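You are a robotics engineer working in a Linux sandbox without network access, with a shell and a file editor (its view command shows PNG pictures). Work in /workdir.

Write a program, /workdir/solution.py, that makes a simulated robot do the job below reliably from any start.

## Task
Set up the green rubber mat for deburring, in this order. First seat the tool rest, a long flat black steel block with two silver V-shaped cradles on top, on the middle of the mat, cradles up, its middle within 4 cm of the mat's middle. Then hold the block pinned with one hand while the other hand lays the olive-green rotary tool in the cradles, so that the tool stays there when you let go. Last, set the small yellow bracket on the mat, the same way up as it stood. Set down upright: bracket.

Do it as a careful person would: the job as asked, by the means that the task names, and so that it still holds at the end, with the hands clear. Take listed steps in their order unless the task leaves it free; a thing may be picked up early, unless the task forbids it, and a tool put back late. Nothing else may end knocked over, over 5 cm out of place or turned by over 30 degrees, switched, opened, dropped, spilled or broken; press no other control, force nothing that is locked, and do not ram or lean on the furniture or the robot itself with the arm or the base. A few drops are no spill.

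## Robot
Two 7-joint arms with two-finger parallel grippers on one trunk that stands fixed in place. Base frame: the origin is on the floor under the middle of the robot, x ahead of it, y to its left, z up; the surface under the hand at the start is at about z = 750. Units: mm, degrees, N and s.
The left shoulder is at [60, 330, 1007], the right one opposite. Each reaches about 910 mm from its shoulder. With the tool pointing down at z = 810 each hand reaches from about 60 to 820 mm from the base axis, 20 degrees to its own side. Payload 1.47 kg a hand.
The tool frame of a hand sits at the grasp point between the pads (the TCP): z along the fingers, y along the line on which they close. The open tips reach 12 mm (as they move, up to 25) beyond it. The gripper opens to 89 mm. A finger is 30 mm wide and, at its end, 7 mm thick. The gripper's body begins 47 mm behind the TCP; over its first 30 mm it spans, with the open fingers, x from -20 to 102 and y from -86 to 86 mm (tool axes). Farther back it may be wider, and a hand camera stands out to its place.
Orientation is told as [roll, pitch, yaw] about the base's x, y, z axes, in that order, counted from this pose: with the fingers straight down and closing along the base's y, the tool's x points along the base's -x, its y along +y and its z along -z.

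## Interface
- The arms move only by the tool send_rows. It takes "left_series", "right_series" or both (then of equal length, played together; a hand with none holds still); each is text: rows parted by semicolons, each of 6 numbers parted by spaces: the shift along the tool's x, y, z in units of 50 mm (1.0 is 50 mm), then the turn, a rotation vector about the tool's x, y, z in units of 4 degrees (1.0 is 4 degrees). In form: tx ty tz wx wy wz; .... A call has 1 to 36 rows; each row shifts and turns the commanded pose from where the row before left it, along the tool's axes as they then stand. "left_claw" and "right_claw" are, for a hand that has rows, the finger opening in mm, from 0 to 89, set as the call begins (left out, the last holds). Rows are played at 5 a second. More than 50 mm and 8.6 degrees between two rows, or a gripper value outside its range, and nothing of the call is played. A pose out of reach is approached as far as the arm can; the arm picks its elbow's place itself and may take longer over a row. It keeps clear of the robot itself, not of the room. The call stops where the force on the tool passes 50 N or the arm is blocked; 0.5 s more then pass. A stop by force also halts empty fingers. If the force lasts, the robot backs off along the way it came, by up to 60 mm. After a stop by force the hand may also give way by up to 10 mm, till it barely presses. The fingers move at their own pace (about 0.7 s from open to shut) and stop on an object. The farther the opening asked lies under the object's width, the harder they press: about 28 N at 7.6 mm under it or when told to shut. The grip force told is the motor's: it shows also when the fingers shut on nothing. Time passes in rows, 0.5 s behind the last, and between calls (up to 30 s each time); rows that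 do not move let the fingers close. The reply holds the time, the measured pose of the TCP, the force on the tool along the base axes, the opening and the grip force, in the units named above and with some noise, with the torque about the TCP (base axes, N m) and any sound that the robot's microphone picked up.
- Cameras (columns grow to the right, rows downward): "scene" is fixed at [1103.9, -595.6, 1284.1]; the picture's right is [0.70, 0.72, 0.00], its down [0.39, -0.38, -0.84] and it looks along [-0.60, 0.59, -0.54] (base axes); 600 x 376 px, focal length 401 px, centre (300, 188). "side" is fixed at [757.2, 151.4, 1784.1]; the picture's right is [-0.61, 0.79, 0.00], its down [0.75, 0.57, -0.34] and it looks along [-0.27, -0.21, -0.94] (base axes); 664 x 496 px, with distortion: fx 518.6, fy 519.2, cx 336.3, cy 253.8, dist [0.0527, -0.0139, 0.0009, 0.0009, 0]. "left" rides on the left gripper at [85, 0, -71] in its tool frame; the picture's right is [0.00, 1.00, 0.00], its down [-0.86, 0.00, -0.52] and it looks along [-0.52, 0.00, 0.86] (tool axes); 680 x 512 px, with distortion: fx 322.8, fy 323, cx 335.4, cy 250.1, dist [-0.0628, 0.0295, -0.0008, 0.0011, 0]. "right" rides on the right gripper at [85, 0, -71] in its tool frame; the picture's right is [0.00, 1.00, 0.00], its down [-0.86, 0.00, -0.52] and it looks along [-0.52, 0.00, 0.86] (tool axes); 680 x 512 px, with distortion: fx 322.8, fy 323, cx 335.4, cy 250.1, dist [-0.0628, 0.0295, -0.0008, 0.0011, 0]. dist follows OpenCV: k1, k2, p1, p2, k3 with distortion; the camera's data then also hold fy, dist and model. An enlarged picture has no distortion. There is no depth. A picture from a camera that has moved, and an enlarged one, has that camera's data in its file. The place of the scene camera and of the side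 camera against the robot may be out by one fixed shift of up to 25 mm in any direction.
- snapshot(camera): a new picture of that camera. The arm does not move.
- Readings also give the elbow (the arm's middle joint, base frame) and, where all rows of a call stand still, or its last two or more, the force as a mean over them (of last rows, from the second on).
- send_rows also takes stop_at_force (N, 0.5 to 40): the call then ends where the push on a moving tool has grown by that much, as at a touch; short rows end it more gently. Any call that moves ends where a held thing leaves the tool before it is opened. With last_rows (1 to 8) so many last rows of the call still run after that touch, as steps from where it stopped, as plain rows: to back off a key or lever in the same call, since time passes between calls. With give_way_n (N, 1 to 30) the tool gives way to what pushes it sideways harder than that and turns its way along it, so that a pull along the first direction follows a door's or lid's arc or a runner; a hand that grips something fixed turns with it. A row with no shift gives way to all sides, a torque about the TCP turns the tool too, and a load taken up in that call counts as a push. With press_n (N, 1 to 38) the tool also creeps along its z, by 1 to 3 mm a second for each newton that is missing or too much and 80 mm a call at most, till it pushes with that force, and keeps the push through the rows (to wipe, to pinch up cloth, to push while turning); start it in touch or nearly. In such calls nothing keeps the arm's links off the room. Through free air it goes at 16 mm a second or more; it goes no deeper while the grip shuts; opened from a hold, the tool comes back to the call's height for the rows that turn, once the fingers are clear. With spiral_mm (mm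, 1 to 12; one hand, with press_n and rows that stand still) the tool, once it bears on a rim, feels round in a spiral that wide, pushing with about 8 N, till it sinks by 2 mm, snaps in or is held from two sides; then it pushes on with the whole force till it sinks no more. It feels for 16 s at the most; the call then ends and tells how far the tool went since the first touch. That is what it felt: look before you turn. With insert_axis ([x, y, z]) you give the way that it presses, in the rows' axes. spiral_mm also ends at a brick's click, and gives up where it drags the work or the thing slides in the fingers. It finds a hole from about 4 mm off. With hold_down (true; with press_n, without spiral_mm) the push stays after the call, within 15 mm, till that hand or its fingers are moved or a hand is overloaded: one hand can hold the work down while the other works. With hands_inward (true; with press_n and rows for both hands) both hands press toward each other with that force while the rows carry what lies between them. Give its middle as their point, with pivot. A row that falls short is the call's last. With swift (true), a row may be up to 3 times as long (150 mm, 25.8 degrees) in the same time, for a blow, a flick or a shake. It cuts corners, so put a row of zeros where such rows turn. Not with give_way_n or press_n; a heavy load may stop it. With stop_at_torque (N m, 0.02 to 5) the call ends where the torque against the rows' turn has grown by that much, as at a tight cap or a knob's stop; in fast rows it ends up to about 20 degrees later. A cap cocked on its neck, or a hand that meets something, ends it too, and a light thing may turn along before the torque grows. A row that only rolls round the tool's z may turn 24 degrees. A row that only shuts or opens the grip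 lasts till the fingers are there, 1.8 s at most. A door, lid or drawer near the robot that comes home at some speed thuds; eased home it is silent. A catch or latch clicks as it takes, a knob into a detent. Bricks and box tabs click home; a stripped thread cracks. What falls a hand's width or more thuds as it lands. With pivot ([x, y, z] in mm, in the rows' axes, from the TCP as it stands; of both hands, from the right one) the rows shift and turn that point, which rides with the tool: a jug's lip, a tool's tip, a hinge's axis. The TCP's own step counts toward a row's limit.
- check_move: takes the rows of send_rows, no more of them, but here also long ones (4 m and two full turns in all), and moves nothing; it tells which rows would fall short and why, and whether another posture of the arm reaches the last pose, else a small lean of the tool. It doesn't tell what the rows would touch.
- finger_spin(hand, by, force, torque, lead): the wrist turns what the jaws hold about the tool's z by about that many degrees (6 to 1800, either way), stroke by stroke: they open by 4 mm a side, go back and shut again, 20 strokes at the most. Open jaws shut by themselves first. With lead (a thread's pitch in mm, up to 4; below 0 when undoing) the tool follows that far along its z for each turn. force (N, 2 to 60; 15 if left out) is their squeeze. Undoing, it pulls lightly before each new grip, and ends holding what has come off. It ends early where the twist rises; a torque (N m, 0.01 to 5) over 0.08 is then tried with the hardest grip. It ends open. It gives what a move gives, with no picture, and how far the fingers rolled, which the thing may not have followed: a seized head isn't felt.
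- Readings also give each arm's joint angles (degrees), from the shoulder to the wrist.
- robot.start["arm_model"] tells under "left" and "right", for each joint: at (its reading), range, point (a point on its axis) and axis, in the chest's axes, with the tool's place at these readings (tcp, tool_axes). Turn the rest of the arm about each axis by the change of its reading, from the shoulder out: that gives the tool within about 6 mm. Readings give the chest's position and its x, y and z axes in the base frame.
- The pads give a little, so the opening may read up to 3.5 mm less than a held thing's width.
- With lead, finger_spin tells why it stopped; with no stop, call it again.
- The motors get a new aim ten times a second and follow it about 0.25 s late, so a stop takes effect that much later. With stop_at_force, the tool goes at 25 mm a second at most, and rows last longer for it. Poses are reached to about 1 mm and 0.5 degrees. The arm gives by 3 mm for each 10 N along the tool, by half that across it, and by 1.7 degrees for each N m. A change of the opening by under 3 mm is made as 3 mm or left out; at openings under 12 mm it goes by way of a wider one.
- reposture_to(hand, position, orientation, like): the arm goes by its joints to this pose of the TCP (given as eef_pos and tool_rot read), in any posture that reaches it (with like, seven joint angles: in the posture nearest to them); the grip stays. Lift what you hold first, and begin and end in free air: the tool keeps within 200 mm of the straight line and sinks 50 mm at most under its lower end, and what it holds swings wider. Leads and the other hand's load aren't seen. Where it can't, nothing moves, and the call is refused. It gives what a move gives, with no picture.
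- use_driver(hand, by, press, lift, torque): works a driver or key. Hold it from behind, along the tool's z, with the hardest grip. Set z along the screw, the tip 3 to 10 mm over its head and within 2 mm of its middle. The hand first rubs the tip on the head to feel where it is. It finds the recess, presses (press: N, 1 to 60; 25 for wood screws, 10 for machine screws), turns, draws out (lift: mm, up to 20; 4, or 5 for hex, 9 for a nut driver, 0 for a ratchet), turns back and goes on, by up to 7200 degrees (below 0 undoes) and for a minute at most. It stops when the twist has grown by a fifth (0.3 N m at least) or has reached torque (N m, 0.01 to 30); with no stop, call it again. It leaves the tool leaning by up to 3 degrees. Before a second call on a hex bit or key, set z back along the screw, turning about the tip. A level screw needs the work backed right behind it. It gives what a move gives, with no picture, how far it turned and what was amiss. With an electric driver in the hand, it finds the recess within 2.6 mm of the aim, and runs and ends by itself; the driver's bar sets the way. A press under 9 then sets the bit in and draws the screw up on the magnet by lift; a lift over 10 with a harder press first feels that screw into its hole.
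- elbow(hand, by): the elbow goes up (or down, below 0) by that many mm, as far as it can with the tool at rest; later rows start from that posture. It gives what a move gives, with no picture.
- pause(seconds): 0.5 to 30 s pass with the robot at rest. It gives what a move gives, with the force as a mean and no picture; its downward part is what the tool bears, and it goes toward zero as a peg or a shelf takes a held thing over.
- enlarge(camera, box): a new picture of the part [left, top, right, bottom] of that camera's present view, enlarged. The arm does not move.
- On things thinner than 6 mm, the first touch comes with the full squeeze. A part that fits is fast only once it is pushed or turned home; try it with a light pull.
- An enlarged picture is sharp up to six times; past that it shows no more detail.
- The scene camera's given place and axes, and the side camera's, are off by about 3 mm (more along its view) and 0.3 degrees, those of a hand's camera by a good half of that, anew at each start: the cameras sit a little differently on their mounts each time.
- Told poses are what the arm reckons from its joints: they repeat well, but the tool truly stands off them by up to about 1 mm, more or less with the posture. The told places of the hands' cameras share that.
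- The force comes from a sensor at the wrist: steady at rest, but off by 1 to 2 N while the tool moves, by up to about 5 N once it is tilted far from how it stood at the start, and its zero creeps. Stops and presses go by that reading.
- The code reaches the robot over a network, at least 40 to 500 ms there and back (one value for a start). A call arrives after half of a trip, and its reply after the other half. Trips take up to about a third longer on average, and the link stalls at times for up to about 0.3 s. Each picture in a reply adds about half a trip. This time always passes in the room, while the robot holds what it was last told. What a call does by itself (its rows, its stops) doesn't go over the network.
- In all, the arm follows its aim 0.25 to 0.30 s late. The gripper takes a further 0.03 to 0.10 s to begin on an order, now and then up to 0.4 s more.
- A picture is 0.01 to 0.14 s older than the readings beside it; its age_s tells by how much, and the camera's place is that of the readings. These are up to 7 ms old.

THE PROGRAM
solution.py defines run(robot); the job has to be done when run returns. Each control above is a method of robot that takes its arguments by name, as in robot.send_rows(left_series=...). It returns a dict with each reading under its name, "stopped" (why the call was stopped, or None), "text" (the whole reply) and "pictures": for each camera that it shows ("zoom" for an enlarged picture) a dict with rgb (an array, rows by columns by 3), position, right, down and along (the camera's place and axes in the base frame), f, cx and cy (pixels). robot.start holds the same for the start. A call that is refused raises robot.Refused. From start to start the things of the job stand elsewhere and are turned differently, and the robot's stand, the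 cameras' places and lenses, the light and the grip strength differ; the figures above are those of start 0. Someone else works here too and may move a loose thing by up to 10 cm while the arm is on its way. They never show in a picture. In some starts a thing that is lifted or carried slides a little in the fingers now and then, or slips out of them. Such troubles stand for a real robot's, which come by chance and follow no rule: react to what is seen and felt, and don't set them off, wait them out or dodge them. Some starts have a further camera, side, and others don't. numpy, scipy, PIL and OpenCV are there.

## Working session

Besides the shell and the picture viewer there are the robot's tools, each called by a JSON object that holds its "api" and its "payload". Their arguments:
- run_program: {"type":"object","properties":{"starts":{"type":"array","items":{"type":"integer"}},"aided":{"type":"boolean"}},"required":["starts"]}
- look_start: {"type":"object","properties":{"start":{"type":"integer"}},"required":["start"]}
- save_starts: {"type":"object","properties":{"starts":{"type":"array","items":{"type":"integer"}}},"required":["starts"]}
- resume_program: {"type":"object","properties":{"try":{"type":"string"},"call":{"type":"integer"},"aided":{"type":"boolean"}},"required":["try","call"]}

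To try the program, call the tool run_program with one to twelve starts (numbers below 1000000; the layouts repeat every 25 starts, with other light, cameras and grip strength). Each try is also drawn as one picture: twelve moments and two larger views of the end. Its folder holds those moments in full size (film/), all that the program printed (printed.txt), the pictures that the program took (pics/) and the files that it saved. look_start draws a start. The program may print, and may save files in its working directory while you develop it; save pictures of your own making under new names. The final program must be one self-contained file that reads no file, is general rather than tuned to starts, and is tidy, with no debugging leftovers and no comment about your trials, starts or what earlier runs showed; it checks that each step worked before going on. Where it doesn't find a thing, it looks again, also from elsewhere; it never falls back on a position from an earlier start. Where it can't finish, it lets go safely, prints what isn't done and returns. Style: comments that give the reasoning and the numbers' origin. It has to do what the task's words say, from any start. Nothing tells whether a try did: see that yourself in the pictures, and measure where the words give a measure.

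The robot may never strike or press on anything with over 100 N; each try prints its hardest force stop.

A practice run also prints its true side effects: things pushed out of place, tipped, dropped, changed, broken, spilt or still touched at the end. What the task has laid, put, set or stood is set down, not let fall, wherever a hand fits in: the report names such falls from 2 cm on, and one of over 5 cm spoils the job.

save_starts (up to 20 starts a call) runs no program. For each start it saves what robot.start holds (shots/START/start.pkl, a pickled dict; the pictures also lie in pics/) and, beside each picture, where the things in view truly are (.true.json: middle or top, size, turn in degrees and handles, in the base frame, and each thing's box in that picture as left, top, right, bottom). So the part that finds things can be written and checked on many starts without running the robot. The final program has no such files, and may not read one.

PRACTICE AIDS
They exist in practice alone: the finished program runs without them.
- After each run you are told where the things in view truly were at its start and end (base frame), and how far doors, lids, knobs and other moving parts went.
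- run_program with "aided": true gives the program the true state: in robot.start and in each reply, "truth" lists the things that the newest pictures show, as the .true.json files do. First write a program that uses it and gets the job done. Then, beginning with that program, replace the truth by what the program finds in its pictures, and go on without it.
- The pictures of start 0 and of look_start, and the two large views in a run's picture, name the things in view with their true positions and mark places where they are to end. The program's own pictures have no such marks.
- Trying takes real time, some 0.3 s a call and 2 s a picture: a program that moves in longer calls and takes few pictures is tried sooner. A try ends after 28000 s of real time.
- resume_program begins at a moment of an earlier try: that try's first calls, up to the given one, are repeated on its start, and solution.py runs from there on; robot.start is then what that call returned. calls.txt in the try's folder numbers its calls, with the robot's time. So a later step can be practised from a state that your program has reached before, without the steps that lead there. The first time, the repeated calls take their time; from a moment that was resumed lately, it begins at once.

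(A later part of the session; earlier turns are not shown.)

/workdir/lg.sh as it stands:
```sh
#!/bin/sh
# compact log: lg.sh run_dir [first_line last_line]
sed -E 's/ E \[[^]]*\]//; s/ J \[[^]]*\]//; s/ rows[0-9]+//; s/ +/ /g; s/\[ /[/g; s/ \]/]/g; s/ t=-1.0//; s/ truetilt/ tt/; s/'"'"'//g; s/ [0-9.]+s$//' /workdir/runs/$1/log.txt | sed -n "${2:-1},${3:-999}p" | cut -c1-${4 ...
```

```bash
cd /workdir && sed -n 1,290p src/d_job.py
```

```text
# --------------------------------------------------------------------------------------- job

LIFT = 16           # things are carried just clear of the mat and of leads, so a slip is harmless
PIN_FORCE = 12      # N; about twice the rest's weight, and three times the touch that lays the tool

# The rest is taken across its plate, between the cradles, with the fingertips at the bench.
REST_GRIPS = [Grip(x, 0.3, turn, 0, opening, 60) for opening in (80, 72) for x in (0, -12, 12) for turn in (0, 180)]
# The tool is taken by its sides at its centre of weight, clear of the switch on top. The hand
# leans toward the tool's tip, which leaves room for the pinning hand behind the tool's rear.
LAYING_GRIPS = [Grip(-3, -16, 0, 30, opening, 36) for opening in (60, 50)]
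# A tool that lies awkwardly is taken in any way that fits, and first put down in a better place.
SHIFTING_GRIPS = [Grip(x, tips, turn, lean, opening, 36) for tips in (-16, -5) for x in (-3, -18, 12)
                  for opening in (56, 48) for lean in (15, 0, 30) for turn in (0, 180)]
# A tool that has rolled may have its switch at the side, so it is taken near an end, where the
# fingertips have to stay above a cradle. If it lies on an edge, it is 51 across.
ROLLED_LAYING_GRIPS = [Grip(-42, -7, 0, 30, opening, 36, 15) for opening in (66, 56)]
ROLLED_SHIFTING_GRIPS = [Grip(x, tips, turn, 0, opening, 36, 15) for tips in (-16, -7, -3) for x in (31, -41)
                         for opening in (66, 56) for turn in (0, 180)]
# A tool that has fallen right beside the rest is drawn away by its collar.
COLLAR_GRIPS = [Grip(-75, tips, turn, 0, opening, 20) for tips in (-13, -6) for opening in (40, 30) for turn in (0, 180)]
# The bracket is taken across its width, or by its gusset where there is no room beside it.
BRACKET_GRIPS = [Grip(x, tips, turn, lean, opening, width) for lean in (0, 20)
                 for x, tips, opening, width in ((-6, 2, 50, 30), (-6, 2, 44, 30), (4, 7.5, 20, 4))
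                 for turn in (0, 180)]


def seat_on(rest):
    """The tool's pose in the cradles: midway between them, its axis 60 over the mat."""
    return moved(rest, ahead=np.mean(CRADLES), up=60)


def pin_on(rest):
    """The pose in which shut fingers bear on the rest's free end, 9 from its edge. They lean
    away from the cradles, and are turned a little so that the wrist stays in the arm's reach."""
    pose = np.r_[place([76, 0, 8], rest), rest[3] - 22, -30]
    pose[:3] -= axes(pose) @ [15.5, 0, -tip_length(0)]
    return pose


def viewing(point, heading, lean, distance):
    """The hand pose whose camera has the point in the middle of its picture, at that distance."""
    pose = np.r_[point[:3], heading, lean]
    pose[:3] -= axes(pose) @ (np.array([85, 0, 71]) + distance * np.array([-0.52, 0, -0.86]))
    return pose


def apart(a, b):
    return np.linalg.norm(a[:2] - b[:2])


class Job:
    def __init__(self, robot):
        self.robot = robot
        self.readings = dict(robot.start)
        self.left, self.right = (Hand(robot, side, self.readings) for side in ("left", "right"))
        self.bench_colours = {}     # for each camera
        self.map = None
        self.at = {}                # each thing's pose as last seen
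        self.shape = {thing: thing for thing in (MAT, REST, TOOL, BRACKET)}     # and how it looked
        self.unsure = set()         # things that may no longer be there
        self.failures = Counter()   # of each grip
        self.pinned = False
        self.bracket_was_last = False

    # ---------------------------------------------------------------- seeing

    def view(self, camera, picture=None):
        if picture is None:
            reply = self.robot.snapshot(camera=camera)
            self.readings.update(reply)
            picture = reply["pictures"][camera]
        view = View(picture)
        for hand in (self.left, self.right):
            view.hide(hand_body(hand.opening), hand.pose, 0 if hand.load else 4)
        if self.map is None or camera not in self.bench_colours:    # wide views show it best
            self.bench_colours[camera] = view.bench_colour()
        view.classify(self.bench_colours[camera])
        return view

    def on_mat(self, pose, margin=0):
        return (abs(local(pose[:3], self.at[MAT])[:2]) < np.array(MAT.footprint) / 2 - margin).all()

    def lying(self, thing, pose):
        """The pose, brought level and down onto the mat or the bench."""
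        support = MAT_Z if thing is not MAT and self.on_mat(pose) else BENCH_Z
        return np.r_[pose[:2], support + thing.origin_height, pose[3], 0]

    def is_aloft(self, thing):
        return self.at[thing][2] > MAT_Z + thing.origin_height + 15

    def settle(self, view, thing, guess):
        """The best pose near the guess, and its score. Only the rest can hold a tool aloft."""
        pose, score = view.fit(thing, self.lying(thing, guess))
        if thing in (TOOL, ROLLED_TOOL) and REST in self.at and apart(guess, self.at[REST]) < 170:
            aloft, better = max((view.fit(thing, first, [0, 1, 2, 3, 4]) for first in (guess, pose)),
                                key=lambda fit: fit[1])
            if aloft[2] > pose[2] + 7 and REST.gap(self.at[REST], place(TOOL.skin, aloft)) < 10:
                return aloft, better
        return pose, score

    def recognise(self, view, thing):
        """The thing's pose in this view, or None. Where it was last seen, part of it will do."""
        guesses = [(self.at[thing], 0.35)] if thing in self.at else []
        turns = {MAT: [0], BRACKET: range(0, 360, 60)}.get(thing, [0, 180])
        for rough in view.candidates(thing, 4):
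            # What stands behind the mat or far to its sides is not part of this work place.
            if thing is MAT or (rough[0] < self.at[MAT][0] + 230 and abs(rough[1] - self.at[MAT][1]) < 520):
                guesses += [(rough + [0, 0, 0, turn, 0], 0.5 if thing is MAT else 0.75) for turn in turns]
        fits = [(*self.settle(view, self.shape[thing], guess), in_sight) for guess, in_sight in guesses]
        for pose, _, in_sight in sorted(fits, key=lambda fit: -fit[1]):
            # The tool's switch rates over 0.35 when it is on top, and about -0.45 when it is not.
            shape = ROLLED_TOOL if view.rate(thing, pose).get("switch", 0) < 0 else thing
            if shape is not self.shape[thing]:
                pose, _ = self.settle(view, shape, pose)
            if view.shows(shape, pose, in_sight):
                self.shape[thing] = shape
                return pose
        return None

    def has_left(self, view, thing):
        """Whether the thing's place is in plain sight and the thing is not within 10 mm of it."""
        shape, last = self.shape[thing], self.at[thing]
        if view.rate(shape, last)["in sight"] < 0.9:
            return False
        pose, _ = view.fit(shape, last)
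        return apart(pose, last) > 10 or not view.shows(shape, pose, 0.5)

    def study(self, view, *wanted):
        """Measure the wanted things, and any other that has left its place. True if all the
        wanted ones were found. Things come in the order in which they can hide one another."""
        self.unsure.update(wanted)
        for thing in (TOOL, BRACKET, REST, MAT):
            if thing in wanted or (thing in self.at and self.has_left(view, thing)):
                pose = self.recognise(view, thing)
                if pose is None:
                    self.unsure.add(thing)
                    continue
                self.at[thing] = pose
                self.unsure.discard(thing)
            if thing in self.at and thing not in self.unsure and thing is not MAT:
                view.hide(thing, self.at[thing], 3)
        return self.unsure.isdisjoint(wanted)

    def look(self, hand, *wanted):
        return self.study(self.view(hand.side), *wanted)

    def over_bench(self, ahead, left, up):
        """A point counted from the mat's middle; till that is known, from well within reach."""
        return np.r_[self.at[MAT][:2] if MAT in self.at else (650, 0), BENCH_Z] + (ahead, left, up)

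    def wide_views(self, hand):
        """High poses that take in the work place, the hand's own side first. With the camera
        toward the robot the hand looks ahead; with the camera away from it, straight down."""
        for ahead, turn, lean in ((-270, -155 * hand.sign, 0), (-180, 0, 30), (-300, 0, 20)):
            for side in (220, 380, 0) if hand is self.left else (-170, 0):
                point = self.over_bench(ahead, side, 300)
                yield np.r_[point, hand.facing(point) + turn, lean]

    def find(self, hand, thing):
        if not self.look(hand, thing):
            self.search(hand, thing)

    def search(self, hand, thing):
        """Look for the thing from above where it last was, then from far and wide."""
        last = self.at.get(thing)
        above = [] if last is None else [viewing(last, hand.facing(last) + turn, 25, 270) for turn in (0, 60)]
        for pose in (*above, *self.wide_views(hand)):
            if hand.reaches(pose) and self.route(hand, pose, 89):
                self.travel(hand, pose, 89)
                if self.look(hand, thing):
                    return
        raise Setback(f"the {thing.name} is not to be seen")

    def survey(self):
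        """Find the mat; then find the things, and map the bench, in a wide view from each hand."""
        if not any(self.study(self.view(camera, self.robot.start["pictures"][camera]), MAT)
                   for camera in ("left", "right", "scene")):
            self.find(self.left, MAT)
        views = []
        for hand, wanted in ((self.right, (MAT, REST)), (self.left, (MAT, TOOL, BRACKET))):
            self.travel(hand, next(self.wide_views(hand)), 89)
            views.append(self.view(hand.side))
            self.study(views[-1], *wanted)
        for hand, thing in ((self.right, REST), (self.left, TOOL), (self.left, BRACKET)):
            if thing not in self.at:
                self.find(hand, thing)
        for view, thing in product(views, (REST, TOOL, BRACKET)):
            view.hide(thing, self.at[thing], 9)     # wide enough for their shadows and for errors
        self.map = BenchMap(views, self.at[MAT])

    # ---------------------------------------------------------------- planning

    def obstacles(self, hand, but=None, clutter=True):
        """Points on the other hand and its forearm, on the things, and on the bench's clutter."""
        other = self.right if hand is self.left else self.left
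        forearm = np.linspace(place([0, 0, 247], other.pose), other.read("elbow"), 12)
        points = [place(hand_body(other.opening).skin[::3], other.pose),
                  *(forearm + corner for corner in box(*[(-32, 32)] * 3))]
        points += [place(thing.skin, pose) for thing, pose in self.at.items() if thing not in (MAT, but)]
        return np.vstack(points + ([self.map.clutter] if clutter and self.map else []))

    def gap(self, thing, other):
        return thing.gap(self.at[thing], place(other.skin, self.at[other]), 100)

    @staticmethod
    def room(pose, opening, points, load=None):
        """The gap between the points and a hand in this pose, with its load (thing, grip)."""
        points = points[(abs(local(points, pose) - [0, 0, 125]) < [170, 140, 215]).all(axis=1)]
        gap = hand_body(opening).gap(pose, points)
        if load:
            gap = min(gap, load[0].gap(held_by(pose, load[1]), points))
        return gap

    def route(self, hand, goal, opening, load=None):
        """The cheapest path to the goal, or None. It may be direct, bend once, or go high.
        The cost is its length, plus a toll wherever it passes nearer than 25 to something."""
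        start, goal = hand.pose, hand.unwound(goal)
        points = self.obstacles(hand, load and load[0])
        high = max(start[2], goal[2]) + (65 if load else 40)
        bends = [(start[0], goal[1]), (goal[0], start[1])]
        bends += [(start[:2] + goal[:2]) / 2 + shift for shift in product((-120, -60, 0, 60, 120), repeat=2)]
        options = []
        for a, b, surcharge in ((start, goal, 0), (np.r_[start[:2], high, start[3:]], np.r_[goal[:2], high, goal[3:]],
                                                   800 if load else 100)):
            options.append((surcharge + apart(a, b), [a, b]))
            for bend, share in product(bends, (0, 0.5, 1)):
                if not load or bend[0] >= min(a[0], b[0]):      # a load stays over the bench
                    via = np.r_[bend, (a + share * (b - a))[2:]]
                    options.append((surcharge + 30 + apart(a, via) + apart(via, b), [a, via, b]))
        best, lowest = None, np.inf
        for cost, path in sorted(options, key=lambda option: option[0]):
            for pose in steps(path, 15, 7):
                if cost >= lowest:
                    break
                gap = self.room(pose, opening, points, load)
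                cost += 0.2 * max(25 - gap, 0) ** 2 if gap > 2 and hand.spare_reach(pose) > 0 else np.inf
            if cost < lowest:
                best, lowest = path, cost
        if best:
            return best[1:] if best[0] is start else best + [goal]
        return None

    def choose(self, hand, thing, grips, goals, least_room=3):
        """The best grip that has room and reach, and the first goal that goes with it; or None.
        Clutter is only roughly known, so it is left to the sense of touch if it blocks all."""
        def rank(grip):
            pick, put = (wrap(pose[3] + grip.turn, hand.facing(pose)) for pose in (self.at[thing], goals[0]))
            return self.failures[grip], grips.index(grip._replace(turn=0)), abs(pick - hand.pose[3]) + 2 * abs(put - pick)

        for clutter, needed in ((True, 10), (True, 7), (False, 7), (False, least_room)):
            points = self.obstacles(hand, thing, clutter)
            for grip in sorted(grips, key=rank):
                pick = hand_on(self.at[thing], grip)
                if not hand.reaches(pick):
                    continue
                if min(self.room(moved(pick, up=up), grip.opening, points) for up in (0, HOVER)) < needed:
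                    continue
                for goal in goals:
                    put = hand_on(goal, grip)
                    if hand.reaches(put) and self.room(put, grip.width + RELEASE, points, (thing, grip)) > 12:
                        return grip, goal
        return None

    def rest_reach(self, rest):
        """The least reach that either arm has to spare for the work on a rest in this pose."""
        return min(self.right.spare_reach(pin_on(rest)),
                   self.left.spare_reach(hand_on(seat_on(rest), LAYING_GRIPS[0])))

    def rest_goal(self):
        """The mat's middle, or up to 25 nearer where the arms need that. The rest lies almost
        across the bench with its free end to the right, so each arm comes from its own side."""
        goals = [np.r_[self.at[MAT][:2] + shift, MAT_Z, heading, 0]
                 for shift in ((0, 0), (-8, 0), (-14, 0), (-20, 0), (-23, -9)) for heading in (-68, -60)]
        return max(goals, key=lambda goal: min(12, self.rest_reach(goal) - 5,
                                               self.right.spare_reach(hand_on(goal, REST_GRIPS[0]))))

    def places(self, thing, spots, headings, near):
        """Poses for the thing on these spots, the nearest to a point first."""
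        spots = sorted(spots, key=lambda spot: apart(spot, near))
        return [self.lying(thing, np.r_[spot, BENCH_Z, heading, 0]) for spot in spots for heading in headings]

    # ---------------------------------------------------------------- handling

    def steer(self, hand, goal, opening):
        path = self.route(hand, goal, max(opening, hand.opening))
        if path is None:
            raise Setback(f"the {hand.side} hand has no free way")
        hand.go(*path, opening=opening)
```

```bash
cd /workdir && sed -n 291,560p src/d_job.py; cat src/z_dev.py src/z_drop.py
```

```text
    def park(self, hand):
        """Wait high up by the mat's front corner: out of the other arm's way, yet not folded up."""
        point = self.over_bench(-280, 330 if hand is self.left else -200, 280)
        point[0] = max(point[0], hand.shoulder[0] + 330)
        if np.linalg.norm(hand.pose[:3] - point) > 10:
            heading = np.clip(hand.pose[3], hand.facing(point) - 90, hand.facing(point) + 90)
            self.steer(hand, np.r_[point, heading, 0], hand.opening)

    def travel(self, hand, goal, opening):
        """Take an empty hand to the goal, with the arm in a posture that leaves it free to work."""
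        if hand.is_twisted():
            self.park(hand)
            hand.untwist()
        self.steer(hand, goal, opening)

    def approach(self, hand, thing, grips, goals):
        """Hover over the grip, looking again till the thing is seen to lie right below."""
        for looks in range(6):
            choice = self.choose(hand, thing, grips, goals)
            if choice is None:
                raise Setback(f"there is no room to take the {thing.name}")
            grip, expected = choice[0], self.at[thing]
            hover = moved(hand_on(expected, grip), up=HOVER)
            if looks and np.linalg.norm(hand.unwound(hover) - hand.pose) < 10:
                return choice
            self.failures[grip] += 1            # stays counted if the hand can't get there, or see
            self.travel(hand, hover, grip.opening)
            if not self.look(hand, thing):
                self.search(hand, thing)
                if apart(self.at[thing], expected) < 10:
                    continue
            self.failures[grip] -= 1
        raise Setback(f"the {thing.name} does not stay in one place")

    def take(self, hand, thing, grip):
        """Go down from the hover, grip and lift."""
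        pick = hand_on(self.at[thing], grip)
        hand.go(moved(pick, up=HOVER), opening=grip.opening)
        self.unsure.add(thing)
        self.failures[grip] += 1                # stays counted if the fingers don't get hold
        if thing is REST:
            # Its plate is thin, so feel for the bench; then allow for the tips' arc as they close.
            arc = tip_length(grip.width) - tip_length(grip.opening) + grip.tip_height
            touched = hand.feel_down(pick[2] - arc, 5)
            if not touched or hand.pose[2] + arc > pick[2] + 4:
                raise Setback("the fingers did not find the bench beside the tool rest")
            hand.go(moved(hand.pose, up=arc))
        elif hand.feel_down(pick[2], 0) and hand.pose[2] > pick[2] + 6:
            raise Setback(f"something is in the way beside the {thing.name}")
        hand.load = thing, grip
        hand.set_opening(0)
        hand.check_hold(grip)
        self.failures[grip] -= 1
        hand.go(moved(hand.pose, up=LIFT + 20 * self.is_aloft(thing)), step=10)     # a V is 20 deep
        hand.check_hold(grip)

    def bring(self, hand, thing, grips, goals):
        """Take the thing and carry it to just over one of the goals. Gives the grip and the goal."""
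        grip, goal = self.approach(hand, thing, grips, goals)
        self.take(hand, thing, grip)
        path = self.route(hand, moved(hand_on(goal, grip), up=LIFT), grip.width, (thing, grip))
        if path is None:
            raise Setback(f"there is no free way for the {thing.name}")
        hand.go(*path, step=25)
        hand.check_hold(grip)
        return grip, goal

    def shift(self, hand, thing, grips, goals):
        """Take the thing, set it down at one of the goals and see how it stands there."""
        grip, goal = self.bring(hand, thing, grips, goals)
        hand.feel_down(hand_on(goal, grip)[2], 7)
        hand.release()
        self.at[thing] = goal
        self.find(hand, thing)

    def let_go(self, hand):
        """After a setback: set down what is still in the fingers, and rise from the bench."""
        if hand.load:
            thing, grip = hand.load
            self.at[thing] = self.lying(thing, held_by(hand.pose, grip))    # where to look first
            hand.pause(1)                       # fingers that lost their hold are still closing
            if hand.opening > 1:
                hand.feel_down(BENCH_Z + 20, 5)
                hand.release()
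            hand.load = None
        if hand.pose[2] < BENCH_Z + 80 and not (self.pinned and hand is self.right):
            hand.go(moved(hand.pose, up=HOVER), step=25)

    # ---------------------------------------------------------------- the three steps

    def rest_is_seated(self):
        """The task allows 40 from the mat's middle; 8 of that are left for errors of sight."""
        rest = self.at[REST]
        workable = abs(wrap(rest[3] + 65)) < 15 and self.rest_reach(rest) > 4
        return apart(rest, self.at[MAT]) < 32 and (workable or self.tool_is_laid())

    def tool_is_laid(self):
        """The body is 110 long and the cradles span 91, so it may lie 10 off along them. If it has
        rolled onto an edge it lies 8 deeper and 3 to one side; that is in the cradles, too."""
        seat, tool = moved(seat_on(self.at[REST]), up=-4), self.at[TOOL]
        return (abs(np.r_[local(tool[:3], seat), wrap(tool[3] - seat[3]), tool[4]]) < [10, 9, 13, 7, 13]).all()

    def bracket_is_set(self):
        return self.bracket_was_last and self.on_mat(self.at[BRACKET], 28)

    def seat_rest(self):
        self.unpin()
        if self.gap(REST, TOOL) < 5:
            self.shift_tool()
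        self.park(self.left)
        self.shift(self.right, REST, REST_GRIPS, [self.rest_goal()])

    def pin(self):
        """Press the rest down with the right hand, then measure it with the left hand's camera,
        which will also see the tool: that camera's errors then cancel when the two are matched."""
        pose = pin_on(self.at[REST])
        self.travel(self.right, moved(pose, ahead=35, up=70), 0)
        self.right.go(moved(pose, up=12), step=25)
        self.unsure.add(REST)
        if not self.right.feel_down(pose[2], 5) or abs(self.right.pose[2] - pose[2]) > 4:
            raise Setback("the pinning fingers missed the tool rest's plate")
        self.pinned = True
        self.press()
        self.overview()
        if not self.look_at_cradles(REST) or apart(pin_on(self.at[REST]), self.right.pose) > 9:
            self.unpin()
            raise Setback("the tool rest is not where it was pinned")

    def press(self):
        down = (axes(self.right.pose) @ TOOL_AXES).T @ [0, 0, -1]
        self.right.send(np.zeros((5, 6)), press_n=PIN_FORCE, hold_down=True, insert_axis=down.tolist())
        if self.right.read("wrist_force")[2] < PIN_FORCE / 2:
            self.unpin()
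            raise Setback("the tool rest does not bear the pinning hand")

    def unpin(self):
        """Draw the fingers off along their own line, which leads away from the tool."""
        if self.pinned:
            self.pinned = False
            self.right.go(moved(self.right.pose, ahead=40, up=70), step=20)
        self.park(self.right)

    def overview(self):
        """Look over the whole mat, in case it or anything on it has been moved."""
        self.travel(self.left, np.r_[self.over_bench(-190, 130, 260), -35, 30], 89)
        self.look(self.left, MAT)

    def look_at_cradles(self, thing):
        """Look from about where the left hand stands after laying the tool."""
        rest = self.at[REST]
        self.travel(self.left, viewing(moved(rest, ahead=-18, up=34), rest[3], 30, 210), 89)
        return self.look(self.left, thing)

    def shift_tool(self):
        """Put the tool down on the mat's front left quarter, turned so that it is easy to take."""
        spots = [self.at[MAT][:2] + shift for shift in product((-130, -90), (110, 150))]
        grips = SHIFTING_GRIPS if self.shape[TOOL] is TOOL else ROLLED_SHIFTING_GRIPS
        if not self.is_aloft(TOOL):
            grips = grips + COLLAR_GRIPS
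        self.shift(self.left, TOOL, grips, self.places(TOOL, spots, (-40, -90, 20), self.at[TOOL]))

    def shift_bracket(self, spots, near):
        headings = self.at[BRACKET][3] + np.array([0, -45, 45])
        self.shift(self.left, BRACKET, BRACKET_GRIPS, self.places(BRACKET, spots, headings, near))

    def laying_pose(self, grip):
        """The left hand's pose that seats the tool, as the camera sees it lie in the fingers now.
        The camera tells its tilt to 3 degrees, so only what goes beyond that is taken out."""
        hand, view = self.left.pose, self.view("left")
        expected = held_by(hand, grip)
        tool, _ = view.fit(self.shape[TOOL], expected, [0, 1, 2, 4])
        slide = np.r_[local(tool[:3], expected), tool[4] - expected[4]]
        if view.rate(TOOL, tool)["olive"] < 0.1 or (abs(slide) > [12, 7, 12, 10]).any():
            raise Setback("the rotary tool has slid too far in the fingers")
        seat = np.r_[seat_on(self.at[REST])[:4], np.clip(tool[4], -3, 3)]
        return np.r_[place(local(hand[:3], tool), seat), hand[3:] + seat[3:] - tool[3:]]

    def free_tool(self):
        """Make the tool easy to take: move the bracket out of its way, or else the tool itself."""
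        if self.gap(BRACKET, TOOL) < 50 or self.on_mat(self.at[BRACKET]):
            spots = [spot for spot in self.map.spots(self.map.bench, 40) if apart(spot, self.at[TOOL]) > 130]
            self.shift_bracket(spots, self.at[BRACKET])
        else:
            self.unpin()
            self.shift_tool()

    def lay_tool(self):
        left, seat = self.left, seat_on(self.at[REST])
        # From afar, a tool in the cradles looks much like one on the mat beside them.
        if apart(self.at[TOOL], seat) < 70 and self.look_at_cradles(TOOL) and self.tool_is_laid():
            return
        grips = LAYING_GRIPS if self.shape[TOOL] is TOOL else ROLLED_LAYING_GRIPS
        beside = sorted((self.lying(TOOL, moved(seat, left=side)) for side in (-105, 105)),
                        key=lambda pose: apart(pose, self.at[TOOL]))
        in_the_way = not self.pinned and (self.gap(REST, TOOL) < 5 or self.room(
            pin_on(self.at[REST]), 0, place(TOOL.skin, self.at[TOOL])) < 10)
        if in_the_way or not self.choose(left, TOOL, grips, beside, least_room=7):
            return self.free_tool()
        if not self.pinned:
            return self.pin()
        grip, _ = self.bring(left, TOOL, grips, beside)
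        # The cradles' tips stand 6 over the seated tool's underside; cross them with 18 to spare.
        over = moved(self.laying_pose(grip), up=24)
        left.go(np.r_[left.pose[:2], over[2:]], over, step=25)
        left.check_hold(grip)
        laying = self.laying_pose(grip)
        left.go(np.r_[laying[:2], over[2], laying[3:]])
        if self.right.read("wrist_force")[2] < PIN_FORCE / 2:
            self.press()
        left.feel_down(laying[2] + 4, 17)
        left.release()
        self.at[TOOL] = seat
        self.find(left, TOOL)
        if self.tool_is_laid():
            self.unpin()
            self.find(left, TOOL)

    def set_bracket(self):
        """The bracket goes in front of the tool, well inside the mat."""
        self.unpin()
        spots = [spot for spot in self.map.spots(self.map.mat, 45) if self.on_mat(np.r_[spot, MAT_Z], 55)]
        self.shift_bracket(spots, self.over_bench(-110, 30, 0))
        self.bracket_was_last = True

    def open_steps(self):
        """The steps that are not done, as far as the pictures have shown, in the task's order."""
        steps_left = [("seat the tool rest", self.seat_rest, (REST,), self.rest_is_seated),
                      ("lay the rotary tool", self.lay_tool, (REST, TOOL), self.tool_is_laid),
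                      ("set the bracket", self.set_bracket, (BRACKET,), self.bracket_is_set)]
        return [(name, step) for name, step, things, is_done in steps_left
                if self.map is None or self.unsure.intersection(things) or not is_done()]

    def advance(self):
        """Do the next thing that is needed. True once a last look has found all done."""
        if self.map is None:
            self.survey()
        for thing in (TOOL, BRACKET, REST):
            if thing in self.unsure:
                self.find(self.right if thing is REST and not self.pinned else self.left, thing)
        if self.open_steps():
            self.bracket_was_last = False
            self.open_steps()[0][1]()
            return False
        self.unpin()
        self.overview()
        return not self.open_steps()


def run(robot):
    job = Job(robot)
    for _ in range(40):     # an untroubled job takes five rounds; the others are for setbacks
        try:
            for hand in (job.left, job.right):
                job.let_go(hand)
            if job.advance():
                print("Done: the rest is seated, the tool lies in its cradles and the bracket stands on the mat.")
                return
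        except (Setback, robot.Refused) as setback:
            print(f"Setback: {setback}")
    for ending in (lambda: job.let_go(job.left), job.unpin, lambda: job.let_go(job.right)):
        try:
            ending()
        except (Setback, robot.Refused) as setback:
            print(f"Setback: {setback}")
    print("Not done:", ", ".join(name for name, _ in job.open_steps()))


# ---- development harness (not part of the final program)
import builtins, pickle, time, traceback
np.set_printoptions(suppress=True, precision=1, linewidth=170)
_LOG = open('log.txt', 'w'); _PICS = []; _S = {}
def log(*a): builtins.print(*a, file=_LOG, flush=True)
def print(*a):
    t = ' '.join(map(str, a)); log('PRINT', t)
    if t != _S.get('last') and not t.startswith('Done'): builtins.print(t[:70])
    _S['last'] = t
def _tp(thing):
    n = {'mat': 'green craft mat', 'tool rest': 'iron rest', 'rotary tool': 'rotary tool', 'bracket': 'rough bracket'}[thing.name]
    t = [t for t in _S.get('truth') or [] if t['name'] == n and 'centre' in t]
    if not t: return None
    t = t[0]; c = t['centre']
    if thing is MAT: return np.array([c[0], c[1], 750, t['yaw'] + (90 if t['size'][0] > 400 else 0), 0.])
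    if thing is REST: return np.array([c[0], c[1], c[2] - 24, t['yaw'] + 90, t['tilt']])
    if thing is TOOL: return moved(np.array([*c, t['yaw'] + 90, t['tilt']]), 11)
    return np.array([c[0], c[1], c[2] - 21, t['yaw'], t['tilt']])
class _Proxy:
    def __init__(s, r): s._r = r; s.start = r.start; s.Refused = r.Refused; s.n = 0; _S['truth'] = r.start.get('truth')
    def __getattr__(s, name):
        def call(**k):
            o = getattr(s._r, name)(**k); s.n += 1
            if name == 'snapshot':
                _S['truth'] = o.get('truth'); p = dict(o['pictures'][k['camera']]); p['truth'] = o.get('truth'); p['cam'] = k['camera']; p['call'] = s.n
                R_ = _S['job'].readings; p['keys'] = list(o); p['hands'] = {h: (R_[h + '_eef_pos'], R_[h + '_tool_rot'], R_[h + '_grip_width']) for h in ('left', 'right')}
                p['at'] = {t.name: q.copy() for t, q in _S['job'].at.items()}
                p['rgb'] = cv2.imencode('.png', p['rgb'])[1]; _PICS.append(p); log('  #%d pic%d %s t=%.1f' % (s.n, len(_PICS) - 1, k['camera'], o.get('t', -1)))
            elif name == 'reposture_to': log('  #%d REPOSTURE' % s.n, k['hand'], o['t'], o[k['hand'] + '_joint angles'], o['stopped'])
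            elif name == 'send_rows':
                h = 'left' if 'left_series' in k else 'right'; g = lambda n: np.array(o[h + '_' + n])
                log('  #%d %s t=%.1f rows%d' % (s.n, h[0].upper(), o['t'], k[h + '_series'].count(';') + 1), g('eef_pos'), g('tool_rot'), 'F', g('wrist_force'), 'w', g('grip_width'), g('gripper_force'),
                    'E', g('elbow').round().astype(int).tolist(), 'J', g('joint angles').round().astype(int).tolist(), 'TOUCH' if 'as much as' in (o['stopped'] or '') and 'arm' not in o['stopped'] else o['text'].split('chest axes')[1].split(']]')[1].strip()[:200].replace('\n', ' '))
            return o
        return call
def _wrap(name):
    f = getattr(Job, name)
    def g(self, *a, **k):
        _S['job'] = self; t0 = time.process_time()
        if name in ('seat_rest', 'lay_tool', 'set_bracket', 'pin', 'shift_tool', 'overview', 'survey'): log(name.upper())
        if name == 'take': log(' TAKE', a[1].name, tuple(a[2]))
        r = f(self, *a, **k); dt = time.process_time() - t0
        if name == 'laying_pose': log('   LAYING', r, 'hand', self.left.pose, 'true slide', _tp(TOOL) is not None and np.r_[local(_tp(TOOL)[:3], held_by(self.left.pose, a[0])), _tp(TOOL)[4]])
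        if name == 'recognise':
            th = a[1]; tp = _tp(th)
            e = '' if r is None or tp is None else ('err', np.r_[local(r[:3], np.r_[tp[:4], 0]), wrap(r[3] - tp[3])], 'truetilt', tp[4])
            ra = {k: round(float(v), 2) for k, v in a[0].rate(self.shape[th], r if r is not None else tp).items() if k != 'any'} if name == 'recognise' and (r is not None or tp is not None) else ''
            log('   SEE', th.name, r, *e, ra, '%.1fs' % dt); _PICS and _PICS[-1].setdefault('fits', []).append((th.name, r))
        if name == 'route' and (r is None or len(r) > 1 or dt > 1): log('   ROUTE', r, '%.1fs' % dt)
        if name == 'choose' and (r is None or dt > 1): log('   CHOOSE', r, '%.1fs' % dt)
        return r
    setattr(Job, name, g)
for _n in ('seat_rest', 'lay_tool', 'set_bracket', 'pin', 'shift_tool', 'overview', 'survey', 'take', 'recognise', 'laying_pose', 'route', 'choose'): _wrap(_n)
_run = run
_adv = Job.advance
def _a(self):
    _S['n'] = _S.get('n', 0) + 1
    if _S['n'] > 36: raise RuntimeError('too many rounds')
    return _adv(self)
Job.advance = _a
def run(robot):
    try: _run(_Proxy(robot))
    except Exception: log(traceback.format_exc()); builtins.print('EXCEPTION', traceback.format_exc()[-90:])
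    finally:
        m = _S['job'].map
        pickle.dump(dict(pics=_PICS, map=m and vars(m), bench=_S['job'].bench_colours), open('pics.pkl', 'wb'))
# dev: drop the tool on the way to the cradles, a few times
_lp = Job.laying_pose
def _drop(self, grip):
    r = _lp(self, grip)
    rng = _S.setdefault('rng', np.random.default_rng(int(abs(self.robot.start['left_eef_pos'][0] * 10)) + SEED))
    _S['drops'] = _S.get('drops', 0) + 1
    if _S['drops'] <= 3:
        side = -np.sign(local(r[:3], self.left.pose)[1])
        off, along = rng.uniform(12, 55), rng.uniform(-15, 15)
        over = moved(r, up=24, left=side * off, ahead=-abs(along))
        log('DROP', off, along)
        self.left.go(np.r_[self.left.pose[:2], over[2:]], over, step=25)
        self.left.set_opening(80)
        self.left.go(moved(self.left.pose, up=30)); self.left.set_opening(0)
        raise Setback('test drop')
    return r
Job.laying_pose = _drop
SEED = 0
```

```bash
cd /workdir && ls runs/020_start23 runs/020_start12; sh lg.sh 020_start23 1 999 200 | grep -n -A70 "DROP" | head -150
```

```text
runs/020_start12:
calls.txt
film
film.png
log.txt
pics
pics.pkl
printed.txt
solution.py

runs/020_start23:
calls.txt
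film
film.png
log.txt
pics
pics.pkl
printed.txt
solution.py
83:DROP 25.933094444503027 -8.00290257729067
84- #57 L t=115.9 [559.7 -168.7 846.6] [-0.1 30.3 112.1] F [0.1 -0.3 -2.4] w 36.0 19.8 
85- #58 L t=118.1 [560.5 -167.7 846.8] [-0.2 30.4 112.2] F [0.3 -0.2 -0.2] w 80.0 0.0 
86- #59 L t=119.2 [560.4 -168. 877.4] [0. 30.3 112.3] F [0.3 0.2 -0.1] w 80.0 0.1 
87- #60 L t=120.7 [560.4 -168.1 876.6] [0. 30.3 112.3] F [0. 0. -0.4] w 0.0 15.0 
88-PRINT Setback: test drop
89- #62 pic10 left
90- SEE rotary tool [521.7 -197. 770.5 296.1 0.] err [-12.7 9.1 0.5 96.1] tt 90.0 {in sight: 0.79, black: 0.96, olive: 0.87, ring: 0.94}
91-LAY_TOOL
92- #63 L t=124.7 [499.4 -152. 850.2] [0.3 30. 116.3] F [-0.2 0.4 -0.4] w 56.0 0.0 
93- #64 pic11 left
94- SEE rotary tool [522.8 -197. 770.5 296.1 0.] err [-13.7 9.5 0.5 96.1] tt 90.0 {in sight: 1.0, black: 0.83, olive: 0.92, ring: 0.86}
95- TAKE rotary tool (-42, -7, 0, 30, 56, 36, 15)
96- #65 L t=126.9 [501.1 -153.3 849.4] [-0.4 30. 115.9] F [0.2 0.2 -0.3] w 56.0 0.1 
97- #66 L t=129.9 [501.1 -153.3 792.8] [0.3 29.9 116.2] F [0. 0.1 -0.2] w 56.0 0.0 
98- #67 L t=131.3 [501. -153.5 793.] [0.3 29.9 116.2] F [-0.6 0.3 -0.3] w 36.0 19.8 
99- #68 L t=132.4 [501.1 -153.5 807.7] [0.1 29.8 116.1] F [0.3 0. -2.6] w 36.0 20.1 
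100- #69 L t=133.6 [476.8 -167.9 808.7] [-0.2 29.9 112.1] F [0.4 0.1 -3.] w 36.0 20.0 
101- #70 pic12 left
102- LAYING [572.7 -129.6 835. 292.1 29.9] hand [476.8 -167.9 808.7 -67.9 29.9] true slide [-20.2 -4.3 -1.1 90.]
103:DROP 16.36408510422055 -9.610680232609008
104- #71 L t=136.3 [554.1 -127.7 858.7] [0. 30.2 111.8] F [0.5 0.3 -2.7] w 36.0 20.0 
105- #72 L t=137.7 [554. -127.4 858.8] [-0.2 30.4 111.8] F [0.2 0.1 -0.1] w 80.0 0.0 
106- #73 L t=138.7 [553.8 -127.7 888.6] [0.1 30.2 112.] F [0.2 -0.1 -0.1] w 80.0 0.1 
107- #74 L t=140.3 [553.9 -127.3 888.4] [0. 30.3 111.9] F [0.2 0. -0.2] w 0.0 16.2 
108-PRINT Setback: test drop
109- #76 pic13 left
110- SEE rotary tool None {in sight: 0.74, black: 0.0, olive: 0.51, ring: 0.41}
111- #77 L t=144.7 [560.7 -160.8 940.5] [-0.2 24.6 135.7] F [0.3 0.1 -0.1] w 88.8 0.1 
112- #78 pic14 left
113- SEE rotary tool [591.6 -162.6 811.7 -68.3 11.2] err [-2.3 1.2 7.7 -1.3] tt 40.0 {in sight: 1.0, black: 0.75, olive: 0.68, ring: 0.92}
114-LAY_TOOL
115- #79 L t=147.7 [575.4 -134.2 893.2] [0.3 30.5 112.2] F [0.4 -0.1 -0.1] w 88.8 0.1 
116- #80 pic15 left
117- SEE rotary tool [591.7 -162.6 809. -67.6 9.] err [-2.2 1.4 5. -0.6] tt 40.0 {in sight: 1.0, black: 0.92, olive: 0.69, ring: 0.86}
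118- #81 L t=150.3 [571.7 -113.5 880.3] [-0.3 38.9 111.9] F [0.3 0. -0.4] w 66.0 0.1 
119- #82 pic16 left
120- SEE rotary tool [592.3 -163.7 807.1 292.2 4.5] err [-0.9 1.5 3.1 -0.8] tt 40.0 {in sight: 0.96, black: 0.84, olive: 0.71, ring: 0.78}
121- TAKE rotary tool (-42, -7, 0, 30, 66, 36, 15)
122- #83 L t=152.8 [572.6 -117.1 882.3] [0.2 34.3 112.4] F [0. -0.2 -0.7] w 66.0 0.0 
123- #84 L t=155.8 [573.7 -116.8 825.] [0.1 34.4 112.3] F [0.4 0. -0.6] w 66.0 0.1 
124- #85 L t=157.7 [572.2 -118.1 825.5] [0.2 34.3 112.2] F [-2.5 -0.2 1.8] w 50.8 19.9 
125- #86 L t=159.4 [573.6 -116.4 861.2] [-0.2 34.2 112.1] F [0.6 0.4 -1.9] w 50.4 19.0 
126- #87 L t=160.3 [570.9 -119.4 860.7] [0.3 34.5 112.4] F [0.1 -0.3 -1.9] w 50.4 19.1 
127- ROUTE [array([621.1, -104.3, 860.7, -67.6, 34.5]), array([671.4, -89.2, 808. , -67.9, 30.])]
128- #88 L t=162.0 [625.9 -102.2 856.6] [-0.2 34. 112.5] F [0.2 0.2 -0.3] w 0.0 14.9 stopped in row 4 (left hand): the held thing left the tool; the commanded pose is now the measured one
129-PRINT Setback: stopped in row 4 (left hand): the held thing left the tool; the commanded pose is now the measured one
130- #90 pic17 left
131- SEE rotary tool [641.9 -165.4 770.5 211.2 0.] err [-13.9 9.9 -4.5 99.2] tt 91.0 {in sight: 1.0, black: 0.73, olive: 0.86, ring: 0.74}
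132-LAY_TOOL
133- #91 L t=166.3 [575.6 -133.4 892.3] [-0.3 29.9 112.1] F [0.2 -0.3 -0.4] w 88.8 0.0 
134- #92 pic18 left
135- SEE rotary tool [643.7 -164.2 770.5 31. 0.] err [-13.5 7.8 -4.5 -81.] tt 91.0 {in sight: 1.0, black: 0.7, olive: 0.89, ring: 0.9}
136- CHOOSE None
137- #93 R t=169.2 [627.3 -291.6 851.] [0.4 -29.8 90.4] F [0.4 0.3 -0.3] w 0.0 15.1 
138- #94 R t=170.2 [629.7 -290.5 857.9] [0.2 -30.2 91.1] F [0.4 0.2 -0.6] w 0.0 14.7 
139- #95 R t=172.5 [389.2 -375.5 1030.9] [-0.2 0.1 90.7] F [0. 0.1 -0.1] w 0.0 14.7 
140-SHIFT_TOOL
141- CHOOSE None
142-PRINT Setback: there is no room to take the rotary tool
143-LAY_TOOL
144- #96 L t=173.5 [576.4 -133.4 893.7] [0.2 30.2 112.4] F [0.3 0. -0.4] w 88.8 0.1 
145- #97 pic19 left
146- SEE rotary tool [643.6 -164.3 770.5 30.9 0.] err [-13.5 7.9 -4.5 -81.1] tt 91.0 {in sight: 1.0, black: 0.69, olive: 0.88, ring: 0.91}
147-SHIFT_TOOL
148- CHOOSE None
149-PRINT Setback: there is no room to take the rotary tool
150-LAY_TOOL
151- #98 L t=175.5 [576.3 -133.3 892.3] [0.2 30.2 111.9] F [0.1 0.1 -0.3] w 88.8 0.1 
152- #99 pic20 left
153- SEE rotary tool [643.6 -164.5 770.5 31.1 0.] err [-13.7 8. -4.5 -80.9] tt 91.0 {in sight: 1.0, black: 0.7, olive: 0.88, ring: 0.9}
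154-SHIFT_TOOL
155- CHOOSE None
156-PRINT Setback: there is no room to take the rotary tool
157-LAY_TOOL
158- #100 L t=178.1 [576.2 -133.8 893.5] [0. 29.5 112.3] F [0.4 0.2 -0.5] w 88.8 0.1 
159- #101 pic21 left
160- SEE rotary tool [643.6 -164.2 770.5 31.2 0.] err [-13.4 7.8 -4.5 -80.8] tt 91.0 {in sight: 1.0, black: 0.71, olive: 0.89, ring: 0.9}
161-SHIFT_TOOL
162- CHOOSE None
163-PRINT Setback: there is no room to take the rotary tool
164-LAY_TOOL
165- #102 L t=180.1 [575.9 -133.8 893.2] [-0.3 30. 111.6] F [0.1 0.1 -0.4] w 88.8 0.0 
166- #103 pic22 left
167- SEE rotary tool [643.4 -164.5 770.5 31.2 0.] err [-13.6 8.2 -4.5 -80.8] tt 91.0 {in sight: 1.0, black: 0.73, olive: 0.89, ring: 0.91}
168-SHIFT_TOOL
169- CHOOSE None
170-PRINT Setback: there is no room to take the rotary tool
171-LAY_TOOL
172- #104 L t=182.1 [575.8 -133.4 891.8] [0.2 30.2 112.4] F [0.4 -0.1 -0.3] w 88.8 0.0 
173- #105 pic23 left
```

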